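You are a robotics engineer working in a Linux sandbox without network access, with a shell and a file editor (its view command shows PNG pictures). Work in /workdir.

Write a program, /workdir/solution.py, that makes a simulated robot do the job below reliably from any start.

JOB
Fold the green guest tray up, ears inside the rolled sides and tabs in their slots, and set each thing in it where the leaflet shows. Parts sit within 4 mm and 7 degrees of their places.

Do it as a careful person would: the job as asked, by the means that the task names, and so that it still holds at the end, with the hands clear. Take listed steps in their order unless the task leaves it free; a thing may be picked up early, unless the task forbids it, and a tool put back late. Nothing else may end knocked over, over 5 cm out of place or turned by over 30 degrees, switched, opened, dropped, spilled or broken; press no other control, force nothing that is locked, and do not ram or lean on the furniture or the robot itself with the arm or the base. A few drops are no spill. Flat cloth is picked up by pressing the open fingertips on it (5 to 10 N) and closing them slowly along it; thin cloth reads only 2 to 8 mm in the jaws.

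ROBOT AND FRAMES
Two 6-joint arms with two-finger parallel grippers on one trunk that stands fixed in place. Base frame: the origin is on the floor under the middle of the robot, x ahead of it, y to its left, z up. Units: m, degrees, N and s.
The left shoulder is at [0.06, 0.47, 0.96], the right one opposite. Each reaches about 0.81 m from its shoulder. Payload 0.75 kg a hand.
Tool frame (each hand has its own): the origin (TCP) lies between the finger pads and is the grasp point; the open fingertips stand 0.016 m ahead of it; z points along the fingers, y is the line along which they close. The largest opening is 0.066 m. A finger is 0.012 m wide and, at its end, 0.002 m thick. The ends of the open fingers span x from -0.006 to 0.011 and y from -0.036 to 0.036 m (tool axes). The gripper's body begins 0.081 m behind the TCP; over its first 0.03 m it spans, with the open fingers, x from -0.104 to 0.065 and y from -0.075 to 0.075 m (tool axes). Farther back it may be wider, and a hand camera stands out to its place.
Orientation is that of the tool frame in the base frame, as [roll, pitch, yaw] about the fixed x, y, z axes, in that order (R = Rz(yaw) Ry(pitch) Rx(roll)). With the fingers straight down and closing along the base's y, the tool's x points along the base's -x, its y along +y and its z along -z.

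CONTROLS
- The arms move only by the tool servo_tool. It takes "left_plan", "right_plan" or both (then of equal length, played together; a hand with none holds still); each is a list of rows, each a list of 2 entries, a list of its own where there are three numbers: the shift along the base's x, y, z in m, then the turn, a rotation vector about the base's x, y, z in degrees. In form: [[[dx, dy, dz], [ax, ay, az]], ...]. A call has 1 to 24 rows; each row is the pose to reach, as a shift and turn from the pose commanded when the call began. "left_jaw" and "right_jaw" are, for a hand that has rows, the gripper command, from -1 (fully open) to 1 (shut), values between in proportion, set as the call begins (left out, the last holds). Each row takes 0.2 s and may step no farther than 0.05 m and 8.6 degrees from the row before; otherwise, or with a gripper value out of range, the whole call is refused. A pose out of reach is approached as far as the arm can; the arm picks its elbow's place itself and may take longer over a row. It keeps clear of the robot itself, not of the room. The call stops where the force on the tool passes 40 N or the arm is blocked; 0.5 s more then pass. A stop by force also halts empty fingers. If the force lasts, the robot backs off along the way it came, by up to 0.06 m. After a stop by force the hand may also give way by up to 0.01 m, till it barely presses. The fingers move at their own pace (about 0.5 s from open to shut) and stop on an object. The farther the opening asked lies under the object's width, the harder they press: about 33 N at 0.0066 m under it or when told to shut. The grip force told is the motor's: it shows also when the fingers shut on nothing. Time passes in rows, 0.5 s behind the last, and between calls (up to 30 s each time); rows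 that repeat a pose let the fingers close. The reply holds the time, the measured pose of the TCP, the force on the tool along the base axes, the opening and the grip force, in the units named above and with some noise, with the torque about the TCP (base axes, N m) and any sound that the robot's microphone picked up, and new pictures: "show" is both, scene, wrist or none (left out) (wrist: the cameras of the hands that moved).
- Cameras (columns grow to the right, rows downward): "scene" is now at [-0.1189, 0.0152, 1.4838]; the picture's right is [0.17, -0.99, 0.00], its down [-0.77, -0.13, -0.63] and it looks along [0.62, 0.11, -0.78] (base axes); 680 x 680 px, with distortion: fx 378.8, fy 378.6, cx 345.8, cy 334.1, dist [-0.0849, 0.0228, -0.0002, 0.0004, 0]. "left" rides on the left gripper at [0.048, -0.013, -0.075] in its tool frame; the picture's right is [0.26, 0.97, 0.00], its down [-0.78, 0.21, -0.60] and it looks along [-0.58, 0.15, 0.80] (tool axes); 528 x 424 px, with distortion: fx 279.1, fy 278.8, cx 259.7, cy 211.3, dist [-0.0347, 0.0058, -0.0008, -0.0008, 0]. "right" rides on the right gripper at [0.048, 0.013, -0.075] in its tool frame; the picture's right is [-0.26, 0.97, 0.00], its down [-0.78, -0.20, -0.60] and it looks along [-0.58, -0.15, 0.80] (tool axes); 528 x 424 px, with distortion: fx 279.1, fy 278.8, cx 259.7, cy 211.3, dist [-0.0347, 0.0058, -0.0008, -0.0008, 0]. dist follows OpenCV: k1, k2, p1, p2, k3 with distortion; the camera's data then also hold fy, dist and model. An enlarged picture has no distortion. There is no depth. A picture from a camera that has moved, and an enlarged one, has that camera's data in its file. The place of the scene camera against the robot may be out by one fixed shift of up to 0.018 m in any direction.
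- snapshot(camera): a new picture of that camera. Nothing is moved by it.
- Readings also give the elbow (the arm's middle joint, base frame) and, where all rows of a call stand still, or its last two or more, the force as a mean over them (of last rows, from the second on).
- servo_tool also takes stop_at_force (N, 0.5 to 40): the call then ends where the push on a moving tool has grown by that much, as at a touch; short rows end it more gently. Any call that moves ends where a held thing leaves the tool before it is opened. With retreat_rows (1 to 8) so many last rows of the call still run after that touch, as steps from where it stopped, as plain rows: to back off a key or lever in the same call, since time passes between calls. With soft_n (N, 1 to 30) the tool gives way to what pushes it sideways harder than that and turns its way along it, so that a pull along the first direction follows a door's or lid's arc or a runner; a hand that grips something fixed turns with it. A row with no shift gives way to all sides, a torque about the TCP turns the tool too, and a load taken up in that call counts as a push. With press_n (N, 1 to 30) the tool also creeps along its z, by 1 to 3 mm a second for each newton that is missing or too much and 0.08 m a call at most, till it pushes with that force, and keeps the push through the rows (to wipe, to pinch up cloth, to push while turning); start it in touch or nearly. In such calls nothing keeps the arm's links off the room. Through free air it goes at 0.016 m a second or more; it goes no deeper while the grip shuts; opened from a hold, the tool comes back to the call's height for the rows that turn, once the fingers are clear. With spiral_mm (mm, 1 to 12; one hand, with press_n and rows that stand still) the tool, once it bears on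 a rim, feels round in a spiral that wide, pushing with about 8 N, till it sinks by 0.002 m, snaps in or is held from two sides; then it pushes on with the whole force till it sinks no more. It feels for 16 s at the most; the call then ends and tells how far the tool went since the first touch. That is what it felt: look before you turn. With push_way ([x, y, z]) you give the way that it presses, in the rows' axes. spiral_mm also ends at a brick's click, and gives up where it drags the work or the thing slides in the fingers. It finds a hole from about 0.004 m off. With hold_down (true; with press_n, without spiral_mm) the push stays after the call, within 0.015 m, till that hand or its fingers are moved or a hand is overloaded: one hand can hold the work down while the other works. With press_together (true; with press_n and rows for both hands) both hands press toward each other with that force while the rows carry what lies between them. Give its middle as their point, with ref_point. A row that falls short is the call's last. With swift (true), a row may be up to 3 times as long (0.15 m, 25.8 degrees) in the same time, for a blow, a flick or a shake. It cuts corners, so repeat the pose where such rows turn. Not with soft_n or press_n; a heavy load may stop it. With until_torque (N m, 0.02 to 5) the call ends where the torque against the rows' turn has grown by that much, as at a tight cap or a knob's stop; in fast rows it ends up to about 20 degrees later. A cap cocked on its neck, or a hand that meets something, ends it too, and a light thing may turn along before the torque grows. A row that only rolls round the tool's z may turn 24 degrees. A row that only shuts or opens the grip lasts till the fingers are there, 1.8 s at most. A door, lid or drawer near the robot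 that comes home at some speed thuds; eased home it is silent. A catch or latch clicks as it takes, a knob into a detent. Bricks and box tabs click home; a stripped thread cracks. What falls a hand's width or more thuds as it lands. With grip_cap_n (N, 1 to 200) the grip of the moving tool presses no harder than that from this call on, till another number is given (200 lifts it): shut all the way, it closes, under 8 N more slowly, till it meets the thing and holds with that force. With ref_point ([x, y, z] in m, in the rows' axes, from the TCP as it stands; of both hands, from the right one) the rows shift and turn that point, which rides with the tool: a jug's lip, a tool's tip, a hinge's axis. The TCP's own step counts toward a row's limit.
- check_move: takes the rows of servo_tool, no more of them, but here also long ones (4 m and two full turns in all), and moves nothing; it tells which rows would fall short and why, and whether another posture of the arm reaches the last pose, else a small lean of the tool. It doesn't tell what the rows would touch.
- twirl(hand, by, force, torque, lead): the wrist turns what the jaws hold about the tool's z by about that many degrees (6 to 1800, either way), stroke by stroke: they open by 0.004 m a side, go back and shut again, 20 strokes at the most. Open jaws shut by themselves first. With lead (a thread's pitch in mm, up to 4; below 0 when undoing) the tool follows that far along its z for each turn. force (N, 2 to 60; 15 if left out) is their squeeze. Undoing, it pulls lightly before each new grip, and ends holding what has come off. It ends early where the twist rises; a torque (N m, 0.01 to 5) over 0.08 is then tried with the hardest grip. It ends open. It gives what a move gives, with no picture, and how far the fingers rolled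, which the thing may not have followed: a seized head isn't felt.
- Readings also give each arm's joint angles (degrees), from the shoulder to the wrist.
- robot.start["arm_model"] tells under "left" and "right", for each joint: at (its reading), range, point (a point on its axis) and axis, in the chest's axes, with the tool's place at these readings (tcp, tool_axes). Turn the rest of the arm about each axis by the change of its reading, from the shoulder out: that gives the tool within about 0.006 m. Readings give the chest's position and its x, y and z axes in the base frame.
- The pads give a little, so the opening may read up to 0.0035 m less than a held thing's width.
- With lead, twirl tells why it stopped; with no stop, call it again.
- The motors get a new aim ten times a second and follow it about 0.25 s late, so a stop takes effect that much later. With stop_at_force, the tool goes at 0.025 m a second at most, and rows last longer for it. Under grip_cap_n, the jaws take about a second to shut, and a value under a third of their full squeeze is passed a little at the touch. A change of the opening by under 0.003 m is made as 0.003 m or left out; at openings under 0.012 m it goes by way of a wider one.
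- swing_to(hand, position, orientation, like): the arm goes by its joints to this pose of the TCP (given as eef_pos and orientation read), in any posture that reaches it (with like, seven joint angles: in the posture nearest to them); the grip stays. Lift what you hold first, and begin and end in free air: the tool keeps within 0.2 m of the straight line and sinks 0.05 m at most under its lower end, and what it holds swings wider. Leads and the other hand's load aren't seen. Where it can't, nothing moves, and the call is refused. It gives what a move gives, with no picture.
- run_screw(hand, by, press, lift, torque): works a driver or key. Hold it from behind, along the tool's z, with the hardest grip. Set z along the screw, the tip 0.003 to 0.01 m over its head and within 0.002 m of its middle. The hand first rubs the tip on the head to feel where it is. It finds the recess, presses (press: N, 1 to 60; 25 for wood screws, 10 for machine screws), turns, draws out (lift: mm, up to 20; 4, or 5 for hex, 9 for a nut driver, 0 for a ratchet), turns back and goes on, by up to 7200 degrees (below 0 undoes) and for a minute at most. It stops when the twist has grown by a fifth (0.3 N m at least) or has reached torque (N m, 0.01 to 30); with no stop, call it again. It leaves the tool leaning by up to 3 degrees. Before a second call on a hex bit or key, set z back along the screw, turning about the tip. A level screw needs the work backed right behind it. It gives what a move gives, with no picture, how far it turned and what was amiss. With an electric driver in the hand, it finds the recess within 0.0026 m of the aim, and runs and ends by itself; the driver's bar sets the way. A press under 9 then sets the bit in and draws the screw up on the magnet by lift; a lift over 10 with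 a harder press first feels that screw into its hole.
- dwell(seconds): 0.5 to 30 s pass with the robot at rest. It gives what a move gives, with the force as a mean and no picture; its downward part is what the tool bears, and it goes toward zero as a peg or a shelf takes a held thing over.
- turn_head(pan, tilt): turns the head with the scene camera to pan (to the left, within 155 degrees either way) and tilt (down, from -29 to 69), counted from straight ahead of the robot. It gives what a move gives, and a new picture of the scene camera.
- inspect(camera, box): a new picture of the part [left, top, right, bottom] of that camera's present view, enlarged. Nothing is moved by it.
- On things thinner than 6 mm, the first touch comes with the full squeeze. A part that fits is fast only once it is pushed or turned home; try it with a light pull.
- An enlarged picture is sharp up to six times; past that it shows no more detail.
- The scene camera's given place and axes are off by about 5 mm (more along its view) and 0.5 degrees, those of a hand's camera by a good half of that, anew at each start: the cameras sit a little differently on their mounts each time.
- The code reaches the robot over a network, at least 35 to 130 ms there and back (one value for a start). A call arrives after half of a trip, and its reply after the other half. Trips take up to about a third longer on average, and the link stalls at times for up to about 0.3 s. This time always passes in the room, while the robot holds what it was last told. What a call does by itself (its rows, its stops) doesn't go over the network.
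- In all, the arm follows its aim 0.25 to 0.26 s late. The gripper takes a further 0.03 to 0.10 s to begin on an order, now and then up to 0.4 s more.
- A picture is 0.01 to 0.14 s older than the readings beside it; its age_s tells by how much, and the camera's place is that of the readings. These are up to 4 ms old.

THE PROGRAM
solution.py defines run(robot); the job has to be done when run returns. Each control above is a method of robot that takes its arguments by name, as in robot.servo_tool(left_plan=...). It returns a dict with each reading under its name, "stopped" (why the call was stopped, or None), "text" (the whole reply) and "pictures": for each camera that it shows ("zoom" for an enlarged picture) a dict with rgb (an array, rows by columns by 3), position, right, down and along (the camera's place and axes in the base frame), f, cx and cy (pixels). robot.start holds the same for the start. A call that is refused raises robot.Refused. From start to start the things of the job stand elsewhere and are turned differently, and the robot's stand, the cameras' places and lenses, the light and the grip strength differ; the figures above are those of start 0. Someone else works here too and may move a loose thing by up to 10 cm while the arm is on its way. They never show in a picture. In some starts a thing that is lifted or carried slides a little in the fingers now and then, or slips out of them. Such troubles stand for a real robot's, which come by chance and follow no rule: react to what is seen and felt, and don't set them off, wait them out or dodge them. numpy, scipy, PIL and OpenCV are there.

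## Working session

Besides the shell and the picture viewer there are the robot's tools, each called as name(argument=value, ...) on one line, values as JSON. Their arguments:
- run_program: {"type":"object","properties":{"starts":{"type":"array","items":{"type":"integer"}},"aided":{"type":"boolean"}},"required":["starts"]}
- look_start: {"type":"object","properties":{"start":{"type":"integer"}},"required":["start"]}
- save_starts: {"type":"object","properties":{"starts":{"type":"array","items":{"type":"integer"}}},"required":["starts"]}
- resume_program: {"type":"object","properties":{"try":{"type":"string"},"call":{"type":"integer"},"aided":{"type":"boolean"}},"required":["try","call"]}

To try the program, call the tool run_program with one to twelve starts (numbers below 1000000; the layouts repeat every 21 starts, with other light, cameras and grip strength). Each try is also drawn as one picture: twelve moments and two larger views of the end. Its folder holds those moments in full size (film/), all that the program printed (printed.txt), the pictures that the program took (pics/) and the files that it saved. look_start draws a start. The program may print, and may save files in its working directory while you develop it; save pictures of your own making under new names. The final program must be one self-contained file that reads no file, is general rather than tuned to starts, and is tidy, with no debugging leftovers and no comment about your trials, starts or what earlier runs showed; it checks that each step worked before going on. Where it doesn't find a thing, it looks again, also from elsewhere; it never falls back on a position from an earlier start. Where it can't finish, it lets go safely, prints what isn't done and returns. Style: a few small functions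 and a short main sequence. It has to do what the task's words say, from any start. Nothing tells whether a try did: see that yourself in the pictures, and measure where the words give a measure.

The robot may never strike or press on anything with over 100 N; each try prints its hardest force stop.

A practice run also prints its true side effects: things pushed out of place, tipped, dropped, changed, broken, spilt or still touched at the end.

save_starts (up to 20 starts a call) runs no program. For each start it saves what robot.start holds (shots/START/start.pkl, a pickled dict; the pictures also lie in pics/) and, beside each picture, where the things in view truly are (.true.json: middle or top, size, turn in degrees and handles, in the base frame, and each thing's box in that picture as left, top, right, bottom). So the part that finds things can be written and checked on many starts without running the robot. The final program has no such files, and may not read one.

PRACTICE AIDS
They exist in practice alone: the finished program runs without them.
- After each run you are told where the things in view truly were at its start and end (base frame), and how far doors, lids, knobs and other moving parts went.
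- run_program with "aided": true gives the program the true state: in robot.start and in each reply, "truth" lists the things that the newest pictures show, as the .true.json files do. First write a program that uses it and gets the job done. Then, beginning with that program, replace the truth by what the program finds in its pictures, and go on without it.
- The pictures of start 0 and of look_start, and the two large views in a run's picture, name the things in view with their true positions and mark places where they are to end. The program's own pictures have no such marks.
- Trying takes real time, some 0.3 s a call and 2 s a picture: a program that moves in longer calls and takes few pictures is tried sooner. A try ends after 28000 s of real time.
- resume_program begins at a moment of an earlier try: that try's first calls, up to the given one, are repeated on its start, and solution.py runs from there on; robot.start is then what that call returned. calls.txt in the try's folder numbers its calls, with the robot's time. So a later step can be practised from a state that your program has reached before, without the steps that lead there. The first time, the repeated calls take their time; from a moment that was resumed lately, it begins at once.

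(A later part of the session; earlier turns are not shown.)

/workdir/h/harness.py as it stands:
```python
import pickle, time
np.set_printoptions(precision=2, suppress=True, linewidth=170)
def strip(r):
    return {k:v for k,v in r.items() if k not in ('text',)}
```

View /workdir/pics/m.png

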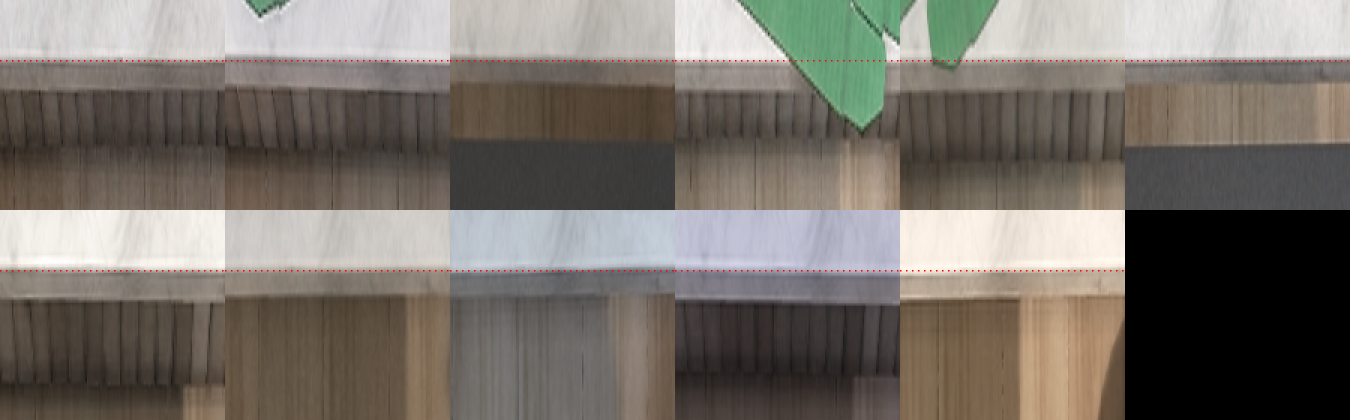

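```bash
cd /workdir && ls && wc -l src/*.py dev/*.py h/*.py && cat build.sh && cat src/00_head.py src/10_arm.py
```

```text
__pycache__
build.sh
cal.pkl
dev
h
hm.sh
mk.sh
off.py
pics
pre.py
rel.pkl
runs
sel.py
shots
solution.py
src
start0
summ.py
t1.py
t10.py
t11.py
t12.py
t13.py
t14.py
t15.py
t16.py
t17.py
t18.py
t2.py
t3.py
t4.py
t5.py
t6.py
t7.py
t8.py
t9.py
x15.pkl
  103 src/00_head.py
  223 src/10_arm.py
  127 src/20_view.py
  141 src/30_tray.py
   37 src/40_calib.py
   22 dev/e1.py
   12 dev/e10.py
   17 dev/e11.py
   14 dev/e12.py
   24 dev/e13.py
   18 dev/e14.py
    6 dev/e15.py
    5 dev/e16.py
    8 dev/e17.py
    8 dev/e18.py
    7 dev/e19.py
   21 dev/e2.py
   14 dev/e20.py
    5 dev/e21.py
   14 dev/e22.py
   26 dev/e23.py
   25 dev/e24.py
    9 dev/e25.py
   19 dev/e3.py
   21 dev/e4.py
   14 dev/e5.py
   17 dev/e6.py
   15 dev/e7.py
   12 dev/e8.py
   18 dev/e9.py
  131 dev/fold.py
   28 dev/kin.py
  204 dev/lib.py
   10 dev/mont.py
   16 dev/plot.py
   43 dev/vis.py
   25 h/collect.py
    4 h/harness.py
 1463 total
#!/bin/bash
# build.sh [dev script]: all of src (without the main part if a dev script is given)
cd /workdir
if [ -z "$1" ]; then cat src/*.py > solution.py; else cat src/*.py h/harness.py h/$1.py > solution.py; fi
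python3 -m py_compile solution.py
"""Fold the green guest tray and set the five things in it.

Lengths are in mm, angles in degrees, forces in N. The axes are those of the base frame,
with z counted from the table top. Poses are 4 x 4 matrices. A hand's pose is that of the
point between its fingertips.
"""
from dataclasses import dataclass, field, replace
from itertools import groupby, product

import cv2
import numpy as np
from scipy import ndimage
from scipy.optimize import least_squares
from scipy.spatial import cKDTree

TABLE_HEIGHT = 740.0
X, Y, Z = np.eye(3)
ZERO = np.zeros(3)


class Setback(Exception):
    """A step did not go as planned; look again and retry."""


class GiveUp(Exception):
    """The job cannot be finished."""


# ---------------------------------------------------------------- geometry

def cos(angle):
    return np.cos(np.radians(angle))


def sin(angle):
    return np.sin(np.radians(angle))


def wrap(angle, period=360):
    return (angle + period / 2) % period - period / 2


def unit(vectors):
    return vectors / (np.linalg.norm(vectors, axis=-1, keepdims=True) + 1e-12)


def turn(axis, angle=1.0):
    """Rotation matrix for the rotation vector axis * angle."""
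    return cv2.Rodrigues(np.radians(np.asarray(axis, float) * angle))[0]


def rotation_vector(rotation):
    return np.degrees(cv2.Rodrigues(np.ascontiguousarray(rotation))[0].ravel())


def frame(origin=ZERO, axes=np.eye(3)):
    pose = np.eye(4)
    pose[:3, :3], pose[:3, 3] = axes, origin
    return pose


def flat_pose(x, y, yaw, z=0.0):
    return frame([x, y, z], turn(Z, yaw))


def yaw_of(pose):
    return np.degrees(np.arctan2(pose[1, 0], pose[0, 0]))


def nudge(change):
    """Pose for a shift and a rotation vector, given as six numbers."""
    return frame(change[:3], turn(change[3:]))


def swing(point, axis, angle):
    """Pose that turns space about a line."""
    rotation = turn(axis, angle)
    return frame(point - rotation @ point, rotation)


def inverse(pose):
    return frame(-pose[:3, :3].T @ pose[:3, 3], pose[:3, :3].T)


def apply(pose, points):
    return np.asarray(points) @ pose[:3, :3].T + pose[:3, 3]


def difference(start, end):
    """Shift and rotation vector that lead from one pose to another."""
    return end[:3, 3] - start[:3, 3], rotation_vector(end[:3, :3] @ start[:3, :3].T)


def apart(start, end):
    """Distance and angle between two poses."""
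    return np.linalg.norm(difference(start, end), axis=1)


def blend(start, end, part):
    shift, rotation = difference(start, end)
    return frame(start[:3, 3] + part * shift, turn(rotation, part) @ start[:3, :3])


# ---------------------------------------------------------------- the arms

SHOULDER = np.array([60.0, 470.0, 960.0 - TABLE_HEIGHT])
UPPER_ARM, FOREARM, WRIST_TO_TIP, TCP_TO_TIP = 305.9, 300.0, 215.7, 16.0
TOOL_IN_WRIST = np.array([[0.0, 0, 1], [0, 1, 0], [-1, 0, 0]])
WIDEST = 66.0
STIFFNESS = np.array([43, 265, 227, 10, 37, 10.4]) * np.pi / 180   # N m per degree
FRICTION = np.array([0.14, 0.107, 0.40, 0.18, 0.18, 0.12])         # degrees that a joint lags
LINK_MOMENTS = np.array([3.95, 2.6, 0.07])                         # N m, with the link level


def chain(side, joints):
    """Joint axes, a point on each, link directions and the hand's pose."""
    upper = turn(Z, joints[0]) @ turn(Y, joints[1])
    fore = upper @ turn(Y, joints[2] - 90)
    rolled = fore @ turn(X, joints[3])
    hand = rolled @ turn(Y, joints[4])
    shoulder = SHOULDER * [1, side, 1]
    elbow = shoulder + UPPER_ARM * upper[:, 2]
    wrist = elbow + FOREARM * fore[:, 0]
    axes = np.array([Z, upper[:, 1], upper[:, 1], fore[:, 0], rolled[:, 1], hand[:, 0]])
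    points = np.array([shoulder, shoulder, elbow, wrist, wrist, wrist])
    links = np.array([upper[:, 2], fore[:, 0], hand[:, 0]])
    pose = frame(wrist + WRIST_TO_TIP * hand[:, 0], hand @ turn(X, joints[5]) @ TOOL_IN_WRIST)
    return axes, points, links, pose


def forward(side, joints):
    return chain(side, joints)[3]


def shoulder_to_wrist(side, pose):
    return pose[:3, 3] - WRIST_TO_TIP * pose[:3, 2] - SHOULDER * [1, side, 1]


def solve(side, pose):
    """Joint angles for a pose, with the elbow up and the wrist bent forward."""
    way = shoulder_to_wrist(side, pose)
    span = min(np.linalg.norm(way), UPPER_ARM + FOREARM - 0.1)
    pan = np.degrees(np.arctan2(way[1], way[0]))
    rise = np.arctan2(way[2], np.hypot(way[0], way[1]))
    rise += np.arccos((UPPER_ARM**2 + span**2 - FOREARM**2) / (2 * UPPER_ARM * span))
    lean = 90 - np.degrees(rise)
    elbow = np.degrees(np.arccos((span**2 - UPPER_ARM**2 - FOREARM**2) / (2 * UPPER_ARM * FOREARM)))
    m = (turn(Z, pan) @ turn(Y, lean + elbow - 90)).T @ pose[:3, :3] @ TOOL_IN_WRIST.T
    wrist = np.arctan2([m[1, 0], np.hypot(m[0, 1], m[0, 2]), m[0, 1]], [-m[2, 0], m[0, 0], m[0, 2]])
    return np.r_[pan, lean, elbow, np.degrees(wrist)]


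def sag(side, joints):
    """How far the arm's weight bends each joint."""
    axes, _, links, _ = chain(side, joints)
    carried = np.array([[1, 1, 1], [1, 1, 1], [0, 1, 1], [0, 0, 1], [0, 0, 1], [0, 0, 1]])
    return (axes @ np.cross(links, -Z).T * carried) @ LINK_MOMENTS / STIFFNESS


def wind_up(side, joints, force):
    """How far past its place each joint has to be aimed for the fingertips to exert a force."""
    axes, points, _, pose = chain(side, joints)
    return (axes * np.cross(pose[:3, 3] - points, force)).sum(1) / 1000 / STIFFNESS


@dataclass
class Step:
    """A pose to move to, the opening to have on the way and the force to exert there."""
    pose: np.ndarray
    jaws: float
    force: np.ndarray = field(default_factory=ZERO.copy)
    pace: float = 20.0
    exact: bool = False

    def moved(self, pose):
        return replace(self, pose=pose @ self.pose, force=pose[:3, :3] @ self.force)


class Hand:
    """One arm, with a model of its soft joints and of the errors of its readings."""

    def __init__(self, name, side, reply):
        self.name, self.side = name, side
        self.offsets = np.zeros(6)
        self.mount_error = np.zeros(6)
        self.extra_lag, self.drive = np.zeros(6), np.zeros(6)
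        self.read(reply)
        self.resync()
        self.aim, self.force = self.joints, ZERO

    def read(self, reply):
        roll, pitch, yaw = reply[self.name + "_orientation"]
        tcp = frame(np.array(reply[self.name + "_eef_pos"]) * 1000 - TABLE_HEIGHT * Z,
                    turn(Z, yaw) @ turn(Y, pitch) @ turn(X, roll))
        self.reading = solve(self.side, tcp @ frame(TCP_TO_TIP * Z))
        self.opening = reply[self.name + "_opening"] * 1000

    @property
    def joints(self):
        return self.reading + self.offsets

    @property
    def pose(self):
        return forward(self.side, self.joints)

    def resync(self):
        """Take over the robot's command after it has reset it to the measured pose."""
        self.command = self.tcp(self.reading - sag(self.side, self.joints))

    def learn(self):
        """Put half of an error down to friction and half to the command not being where it was thought."""
        extra = self.extra_lag + self.drive * (self.aim - self.joints) / 2
        self.extra_lag = np.clip(extra, -0.12, 0.12)
        shift, rotation = difference(self.tcp(self.aim - self.offsets), self.tcp(self.reading)) 
        self.command = frame(self.command[:3, 3] + shift / 2, turn(rotation, 0.5) @ self.command[:3, :3])

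    def tcp(self, reading):
        return forward(self.side, reading) @ frame(-TCP_TO_TIP * Z)

    def targets(self, steps):
        """One pair of joint angles and force for each row on the way through the steps."""
        pose, force, targets = forward(self.side, self.aim), self.force, []
        for step in steps:
            distance, angle = apart(pose, step.pose)
            count = int(np.ceil(max(distance / step.pace, angle / 5,
                                    np.linalg.norm(step.force - force) / 4, 1)))
            for part in np.arange(1, count + 1) / count:
                targets.append((solve(self.side, blend(pose, step.pose, part)),
                                force + part * (step.force - force)))
            pose, force = step.pose, step.force
        return targets

    def rows(self, targets, moving):
        """Rows for servo_tool, with sag, friction and the wanted force allowed for."""
        start, rows, self.drive = self.command, [], np.zeros(6)
        before = self.joints + wind_up(self.side, self.joints, self.force)
        for self.aim, self.force in targets:
            wanted = self.aim + wind_up(self.side, self.aim, self.force)
            self.drive, before = np.clip(self.drive + (wanted - before) / 0.06, -1, 1) * moving, wanted
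            bend = sag(self.side, self.aim)
            lag = FRICTION + self.extra_lag + [0, 0.66 * abs(bend[1]), 0, 0, 0, 0]
            tcp = self.tcp(wanted - self.offsets - bend + self.drive * lag)
            excess = max(apart(self.command, tcp) / [48, 8.3])
            self.command = tcp if excess < 1 else blend(self.command, tcp, 1 / excess)
            shift, rotation = difference(start, self.command)
            rows.append([list(shift / 1000), list(rotation)])
        return rows


class Rig:
    """The robot: two hands, of which one moves at a time, and the cameras."""

    def __init__(self, robot):
        self.robot = robot
        self.hands = [Hand("left", 1, robot.start), Hand("right", -1, robot.start)]
        self.scene_error = np.eye(4)
        self.scene_picture = robot.start["pictures"]["scene"]

    def other(self, hand):
        return self.hands[hand is self.hands[0]]

    def call(self, control, **arguments):
        reply = getattr(self.robot, control)(**arguments)
        for hand in self.hands:
            if hand.name + "_eef_pos" in reply:
                hand.read(reply)
        return reply

    def play(self, hand, targets, jaws, loaded=False):
        """Move a hand through the targets while the other one keeps its pose and its push."""
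        idle = self.other(hand)
        while targets:
            batch, targets = targets[:24], targets[24:]
            plans = {hand.name + "_plan": hand.rows(batch, True),
                     idle.name + "_plan": idle.rows([(idle.aim, idle.force)] * len(batch), False),
                     hand.name + "_jaw": float(np.clip(1 - 2 * jaws / WIDEST, -1, 1))}
            stopped = self.call("servo_tool", **plans)["stopped"]
            if not stopped:
                continue
            hand.resync()
            idle.resync()
            if loaded or "held thing" not in stopped:
                hand.aim, hand.force = hand.joints, ZERO
                raise Setback(stopped)
            done = np.argmin([apart(hand.pose, forward(hand.side, aim))[0] for aim, _ in batch])
            targets = batch[min(done + 1, len(batch) - 1):] + targets

    def settle(self, hand, jaws, loaded):
        """Work off what is left of a hand's error in free air."""
        for _ in range(4):
            distance, angle = apart(hand.pose, forward(hand.side, hand.aim))
            if distance < 0.6 and angle < 0.4:
                return
            hand.learn()
            self.play(hand, [(hand.aim, hand.force)] * 2, jaws, loaded)

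    def follow(self, hand, steps, loaded=False):
        """Move a hand through steps; loaded tells that it carries something."""
        for jaws, run in groupby(steps, lambda step: step.jaws):
            pending = []
            for step in run:
                pending.append(step)
                if step.exact:
                    self.play(hand, hand.targets(pending + [step]), jaws, loaded)
                    self.settle(hand, jaws, loaded)
                    pending = []
            if pending:
                self.play(hand, hand.targets(pending + pending[-1:]), jaws, loaded)

    def travel(self, hand, step, loaded=False):
        """Swing a hand by its joints to a step, no lower than the straight line there."""
        goal = solve(hand.side, step.pose)
        count = int(np.abs(goal - hand.aim).max() // 10) + 1
        start_height, route = forward(hand.side, hand.aim)[2, 3], []
        for part in np.arange(1, count) / count:
            pose = forward(hand.side, hand.aim + part * (goal - hand.aim))
            pose[2, 3] = max(pose[2, 3], start_height + part * (step.pose[2, 3] - start_height))
            route.append(Step(pose, step.jaws, pace=30))
        self.follow(hand, route + [step], loaded)

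    def park(self, hand):
        pose = frame([330, 450 * hand.side, 190], turn(Z, -30 * hand.side) @ turn(Y, 180))
        if apart(hand.pose, pose)[0] > 20:
            self.travel(hand, Step(pose, WIDEST))
```

```bash
cd /workdir && cat src/20_view.py src/30_tray.py src/40_calib.py
```

```text
# ---------------------------------------------------------------- pictures

class View:
    """A picture without distortion, and the pose of the camera that took it."""

    def __init__(self, picture, error=np.eye(4)):
        self.focal = np.array([picture["f"], picture.get("fy") or picture["f"]])
        self.centre = np.array([picture["cx"], picture["cy"]])
        self.rgb = np.asarray(picture["rgb"])
        if picture.get("dist") is not None:
            lens = np.vstack([np.column_stack([np.diag(self.focal), self.centre]), Z])
            self.rgb = cv2.undistort(self.rgb, lens, np.array(picture["dist"], float))
        self.rgb = self.rgb.astype(np.float32)
        axes = np.column_stack([picture[name] for name in ("right", "down", "along")])
        self.stated = frame(np.array(picture["position"]) * 1000 - TABLE_HEIGHT * Z, axes)
        self.pose = error @ self.stated

    @property
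    def eye(self):
        return self.pose[:3, 3]

    def project(self, points):
        local = (points - self.eye) @ self.pose[:3, :3]
        return self.centre + self.focal * local[..., :2] / np.maximum(local[..., 2:], 5)

    def rays(self, pixels):
        slopes = (pixels - self.centre) / self.focal
        return slopes @ self.pose[:3, :2].T + self.pose[:3, 2]

    def on_level(self, pixels, height=0.0):
        """Where the rays through these pixels meet a level plane."""
        rays = self.rays(pixels)
        return self.eye + rays * (height - self.eye[2]) / np.minimum(rays[..., 2:], -1e-3)

    def sample(self, image, pixels):
        return ndimage.map_coordinates(image, [pixels[..., 1], pixels[..., 0]], order=1, mode="nearest")

    def contains(self, pixels, border=4):
        return ((pixels > border) & (pixels < np.array(self.rgb.shape[1::-1]) - 1 - border)).all(-1)

    def paint(self, polygons):
        """Mask of the pixels covered by polygons in space."""
        mask = np.zeros(self.rgb.shape[:2], np.uint8)
        for polygon in polygons:
            corners = np.clip(self.project(polygon), -3e4, 3e4)
            cv2.fillPoly(mask, [np.round(corners * 16).astype(np.int32)], 1, shift=4)
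        return mask > 0


def opened(mask, width):
    return cv2.morphologyEx(mask.astype(np.uint8), cv2.MORPH_OPEN, np.ones((width, width), np.uint8)) > 0


def grown(mask, width):
    return cv2.dilate(mask.astype(np.uint8), np.ones((2 * width + 1,) * 2, np.uint8)) > 0


def blobs(mask, smallest):
    """Masks of the connected parts of a mask, the largest first."""
    _, labels, stats, _ = cv2.connectedComponentsWithStats(mask.astype(np.uint8), connectivity=4)
    areas = stats[1:, cv2.CC_STAT_AREA]
    return [labels == index + 1 for index in np.argsort(-areas) if areas[index] >= smallest]


def pixels_of(mask):
    return np.argwhere(mask)[:, ::-1].astype(float)


def borders(view, strength, inside):
    """Points where an image falls off steeply beside a mask, with the outward normals there."""
    smooth = cv2.GaussianBlur(strength, (0, 0), 0.9)
    fall = -np.dstack(np.gradient(smooth)[::-1])
    steep = np.linalg.norm(fall, axis=2)
    candidates = grown(inside, 3) & (steep > 2) & (steep > 0.12 * smooth)
    points, normals = pixels_of(candidates), unit(fall[candidates])
    before, here, after = (view.sample(steep, points + k * normals) for k in (-1, 0, 1))
    points += normals * (0.5 * (before - after) / np.minimum(before - 2 * here + after, -1e-6))[:, None]
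    within = view.sample(smooth, points - 2.5 * normals)
    beyond = np.minimum(*(view.sample(smooth, points + k * normals) for k in (1.5, 3)))
    good = (here >= before) & (here > after) & (beyond < 0.5 * within) & view.contains(points)
    good &= view.sample(inside.astype(np.float32), points - 2.5 * normals) > 0.5
    return points[good], normals[good]


def match(view, seen, outline, gate):
    """Pair border points with the nearest like-facing points of an outline in space."""
    (pixels, normals), (points, tangents, outwards) = seen, outline
    drawn = view.project(points)
    along = unit(view.project(points + tangents) - drawn)
    across = along[:, ::-1] * [1, -1]
    across *= np.sign(((view.project(points + outwards) - drawn) * across).sum(1))[:, None]
    spacing = 2 * view.focal[0] / np.linalg.norm(points - view.eye, axis=1).min()
    weight = 2 * gate + 2 * spacing
    distance, nearest = cKDTree(np.c_[drawn, weight * across]).query(np.c_[pixels, weight * normals])
    miss = ((drawn[nearest] - pixels) * across[nearest]).sum(1)
    good = (distance < 1.3 * gate + spacing) & (np.abs(miss) < gate)
    return good, nearest, across[nearest]


def fit(model, sights, prior, spread, gates, start=None):
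    """Adjust numbers so that outlines meet the borders seen.

    model(numbers) gives a pair of camera pose and thing's pose for each sight, which is a view,
    its border points and the thing's outline. Returns the numbers and each sight's share of
    border points that were met.
    """
    def misses(numbers, pairs, gate):
        errors = [(numbers - prior) / spread]
        for (view, _, _), (camera, thing), (points, pixels, across) in zip(sights, model(numbers), pairs):
            view.pose = camera
            miss = ((view.project(apply(thing, points)) - pixels) * across).sum(1) / (0.3 * gate)
            errors.append(np.sign(miss) * np.sqrt(np.log1p(miss**2) * 40 / (len(miss) + 100)))
        return np.concatenate(errors)

    numbers, shares = np.array(prior if start is None else start, float), []
    for gate in gates:
        pairs, shares = [], []
        for (view, seen, outline), (camera, thing) in zip(sights, model(numbers)):
            view.pose = inverse(thing) @ camera
            good, nearest, across = match(view, seen, outline, gate)
            pairs.append((outline[0][nearest[good]], seen[0][good], across[good]))
            shares.append(good.sum() / max(len(good), 1))
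        numbers = least_squares(misses, numbers, x_scale=spread, max_nfev=6, args=(pairs, gate)).x
    misses(numbers, pairs, gates[-1])
    return numbers, np.array(shares)


# ---------------------------------------------------------------- the tray

CARD = 1.6
HALF_WIDTH, HALF_LENGTH, WALL = 56.0, 105.0, 41.5
EAR_CREASE, END_FLAP = 103.5, 88.0
FRONT, BACK, LEFT, RIGHT = -1, 1, 1, -1


@dataclass
class Panel:
    """A panel as it lies in the flat blank, and the crease that joins it to its parent."""
    parent: object
    pivot: tuple
    axis: np.ndarray
    corners: np.ndarray


def blank_panels():
    def flat(corners, face=1, side=1):
        return np.array([[x * face, y * side, CARD / 2] for x, y in corners])

    def strip(near, far, near_half, far_half, side):
        return flat([(-near_half, near), (near_half, near), (far_half, far), (-far_half, far)], side=side)

    panels = {"base": Panel(None, (0, 0), Z, strip(-105, 105, 56, 56, 1))}
    for face in (FRONT, BACK):
        corners = flat([(56, -103), (97.5, -103), (97.5, 103), (56, 103)], face)
        panels["wall", face] = Panel("base", (56 * face, 0), -face * Y, corners)
    for face, side in product((FRONT, BACK), (LEFT, RIGHT)):
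        corners = flat([(57.5, 104), (95.7, 104), (93.7, 129), (80.5, 154), (61.5, 154)], face, side)
        panels["ear", face, side] = Panel(("wall", face), (0, EAR_CREASE * side), side * X, corners)
    for side in (LEFT, RIGHT):
        panels["outer", side] = Panel("base", (0, 105 * side), side * X, strip(105, 147, 56, 56, side))
        panels["top", side] = Panel(("outer", side), (0, 147 * side), side * X, strip(147, 152, 55, 55, side))
        panels["inner", side] = Panel(("top", side), (0, 152 * side), side * X,
                                      strip(152, 191.5, 53, 50.3, side))
    return panels


PANELS = blank_panels()
SLOTS = [np.array([[x * face, y * side, CARD] for x, y in ((17.5, 98.5), (41, 98.5), (41, 102), (17.5, 102))])
         for face, side in product((FRONT, BACK), (LEFT, RIGHT))]


def rim(corners, spacing=3.0):
    """Points along a polygon's edges, with the edges' directions and the way out of the polygon."""
    points, tangents, outwards = [], [], []
    for start, end in zip(corners, np.roll(corners, -1, 0)):
        count = int(np.linalg.norm(end - start) / spacing) + 1
        tangent, away = unit(end - start), start - corners.mean(0)
        points.append(start + np.outer((np.arange(count) + 0.5) / count, end - start))
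        tangents.append([tangent] * count)
        outwards.append([unit(away - tangent * (away @ tangent))] * count)
    return np.vstack(points), np.vstack(tangents), np.vstack(outwards)


def joined(outlines):
    return tuple(np.vstack(part) for part in zip(*outlines))


RIMS = {name: rim(panel.corners) for name, panel in PANELS.items()}
SLOT_RIMS = joined((points, tangents, -outwards) for points, tangents, outwards in map(rim, SLOTS))


@dataclass
class Tray:
    """The tray's pose (x to the back, y to the left) and the angle of each crease."""
    pose: np.ndarray
    angles: dict = field(default_factory=lambda: dict.fromkeys(PANELS, 0.0))

    def placed(self, name):
        """Pose that takes a panel from the flat blank to its place in the tray's frame."""
        panel = PANELS[name]
        if panel.parent is None:
            return np.eye(4)
        return self.placed(panel.parent) @ swing(np.r_[panel.pivot, CARD / 2], panel.axis, self.angles[name])

    def polygons(self):
        return [apply(self.pose @ self.placed(name), panel.corners) for name, panel in PANELS.items()]

    def outline(self, view, names=tuple(PANELS)):
        """Edges of the panels' faces that are turned to the camera, in the tray's frame."""
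        outlines = [SLOT_RIMS] if "base" in names else []
        for name in names:
            pose, (points, tangents, outwards) = self.placed(name), RIMS[name]
            facing = np.sign(apply(inverse(self.pose @ pose), view.eye)[2] - CARD / 2)
            outlines.append((apply(pose, points + facing * CARD / 2 * Z),
                             tangents @ pose[:3, :3].T, outwards @ pose[:3, :3].T))
        return joined(outlines)


def green(view):
    red, grn, blue = cv2.split(cv2.GaussianBlur(view.rgb, (0, 0), 0.8))
    return (grn - red > 0.16 * grn + 3) & (grn > 1.05 * blue)


def gripper(view):
    """Mask of the dark parts of the robot."""
    smooth = cv2.GaussianBlur(view.rgb, (0, 0), 0.8)
    return opened((smooth.max(2) < 105) & (np.ptp(smooth, axis=2) < 0.3 * smooth.max(2) + 4) & ~green(view), 5)


def card_mask(view, tray, slack):
    """The green in a view that belongs to the tray and not to the leaflet."""
    expected = grown(view.paint(tray.polygons()), slack)
    mask = np.zeros_like(expected)
    for blob in blobs(green(view), 60):
        if expected[blob].mean() > 0.5:
            mask |= blob
    return mask


def card_sight(view, tray, slack):
    points, normals = borders(view, view.rgb[..., 1] - view.rgb[..., 0], card_mask(view, tray, slack))
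    clear = view.sample(grown(gripper(view), 3).astype(np.float32), points) < 0.5
    return view, (points[clear], normals[clear]), tray.outline(view)


def spread_on_table(view, mask):
    """Middle, direction of the short axis and area of a mask that is laid on the table."""
    points = view.on_level(pixels_of(mask))
    weights = ((points - view.eye) @ view.pose[:3, 2])**3 / (view.eye[2] * view.focal.prod())
    middle = np.average(points, 0, weights)
    short = np.linalg.eigh(np.cov(points[:, :2].T, aweights=weights))[1][:, 0]
    return middle, wrap(np.degrees(np.arctan2(short[1], short[0])), 180), weights.sum()


def roughly_place(view, tray):
    """Shift and turn the tray onto the largest green patch that lies on the table."""
    patches = [spread_on_table(view, blob) for blob in blobs(grown(opened(green(view), 3), 1), 800)[:12]]
    patches = [patch for patch in patches if patch[0][0] < 620 and patch[2] > 15000]
    if not patches:
        raise Setback("the tray is not in view")
    middle, direction, _ = max(patches, key=lambda patch: patch[2])
    tray.pose = flat_pose(*middle[:2], direction)
    for _ in range(2):
        drawn, drawn_direction, _ = spread_on_table(view, view.paint(tray.polygons()))
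        x, y, _ = tray.pose[:3, 3] + middle - drawn
        tray.pose = flat_pose(x, y, yaw_of(tray.pose) + wrap(direction - drawn_direction, 180))


# ---------------------------------------------------------------- calibration

JOINT_SPREAD = [2, 1.5, 1.5, 4, 2.5, 2.5]
MOUNT_SPREAD = [3, 3, 3, 0.4, 0.4, 0.4]
SCENE_SPREAD = [10, 10, 10, 0.6, 0.6, 0.6]


def hand_camera(hand, reading, stated, offsets, mount_error):
    """True pose of a hand's camera, from the pose that the robot states for it."""
    mount = inverse(forward(hand.side, reading)) @ stated
    return forward(hand.side, reading + offsets) @ mount @ nudge(mount_error)


def calibrate(rig, tray, scene, shots):
    """Find the errors of the joints and cameras from pictures of the flat blank.

    shots holds a hand, its reading and its view for each picture.
    """
    def model(numbers):
        blank, errors = flat_pose(*numbers[:3]), dict(zip(rig.hands, numbers[9:].reshape(2, 2, 6)))
        cameras = [hand_camera(hand, reading, view.stated, *errors[hand]) for hand, reading, view in shots]
        return [(camera, blank) for camera in [scene.stated @ nudge(numbers[3:9])] + cameras]

    views = [scene] + [view for _, _, view in shots]
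    numbers = np.r_[tray.pose[:2, 3], yaw_of(tray.pose), np.zeros(30)]
    start, spread = numbers, np.r_[30, 30, 5, SCENE_SPREAD, (JOINT_SPREAD + MOUNT_SPREAD) * 2]
    for slack, gates in ((25, (60, 40, 28, 18, 12)), (6, (12, 7, 4, 2.5, 2))):
        sights = [card_sight(view, tray, slack) for view in views]
        numbers, shares = fit(model, sights, start, spread, gates, numbers)
        tray.pose = flat_pose(*numbers[:3])
    rig.scene_error = scene.pose @ inverse(scene.stated)
    for hand, (offsets, mount_error) in zip(rig.hands, numbers[9:].reshape(2, 2, 6)):
        hand.aim = hand.aim + offsets - hand.offsets
        hand.offsets, hand.mount_error = offsets, mount_error
    return shares
```

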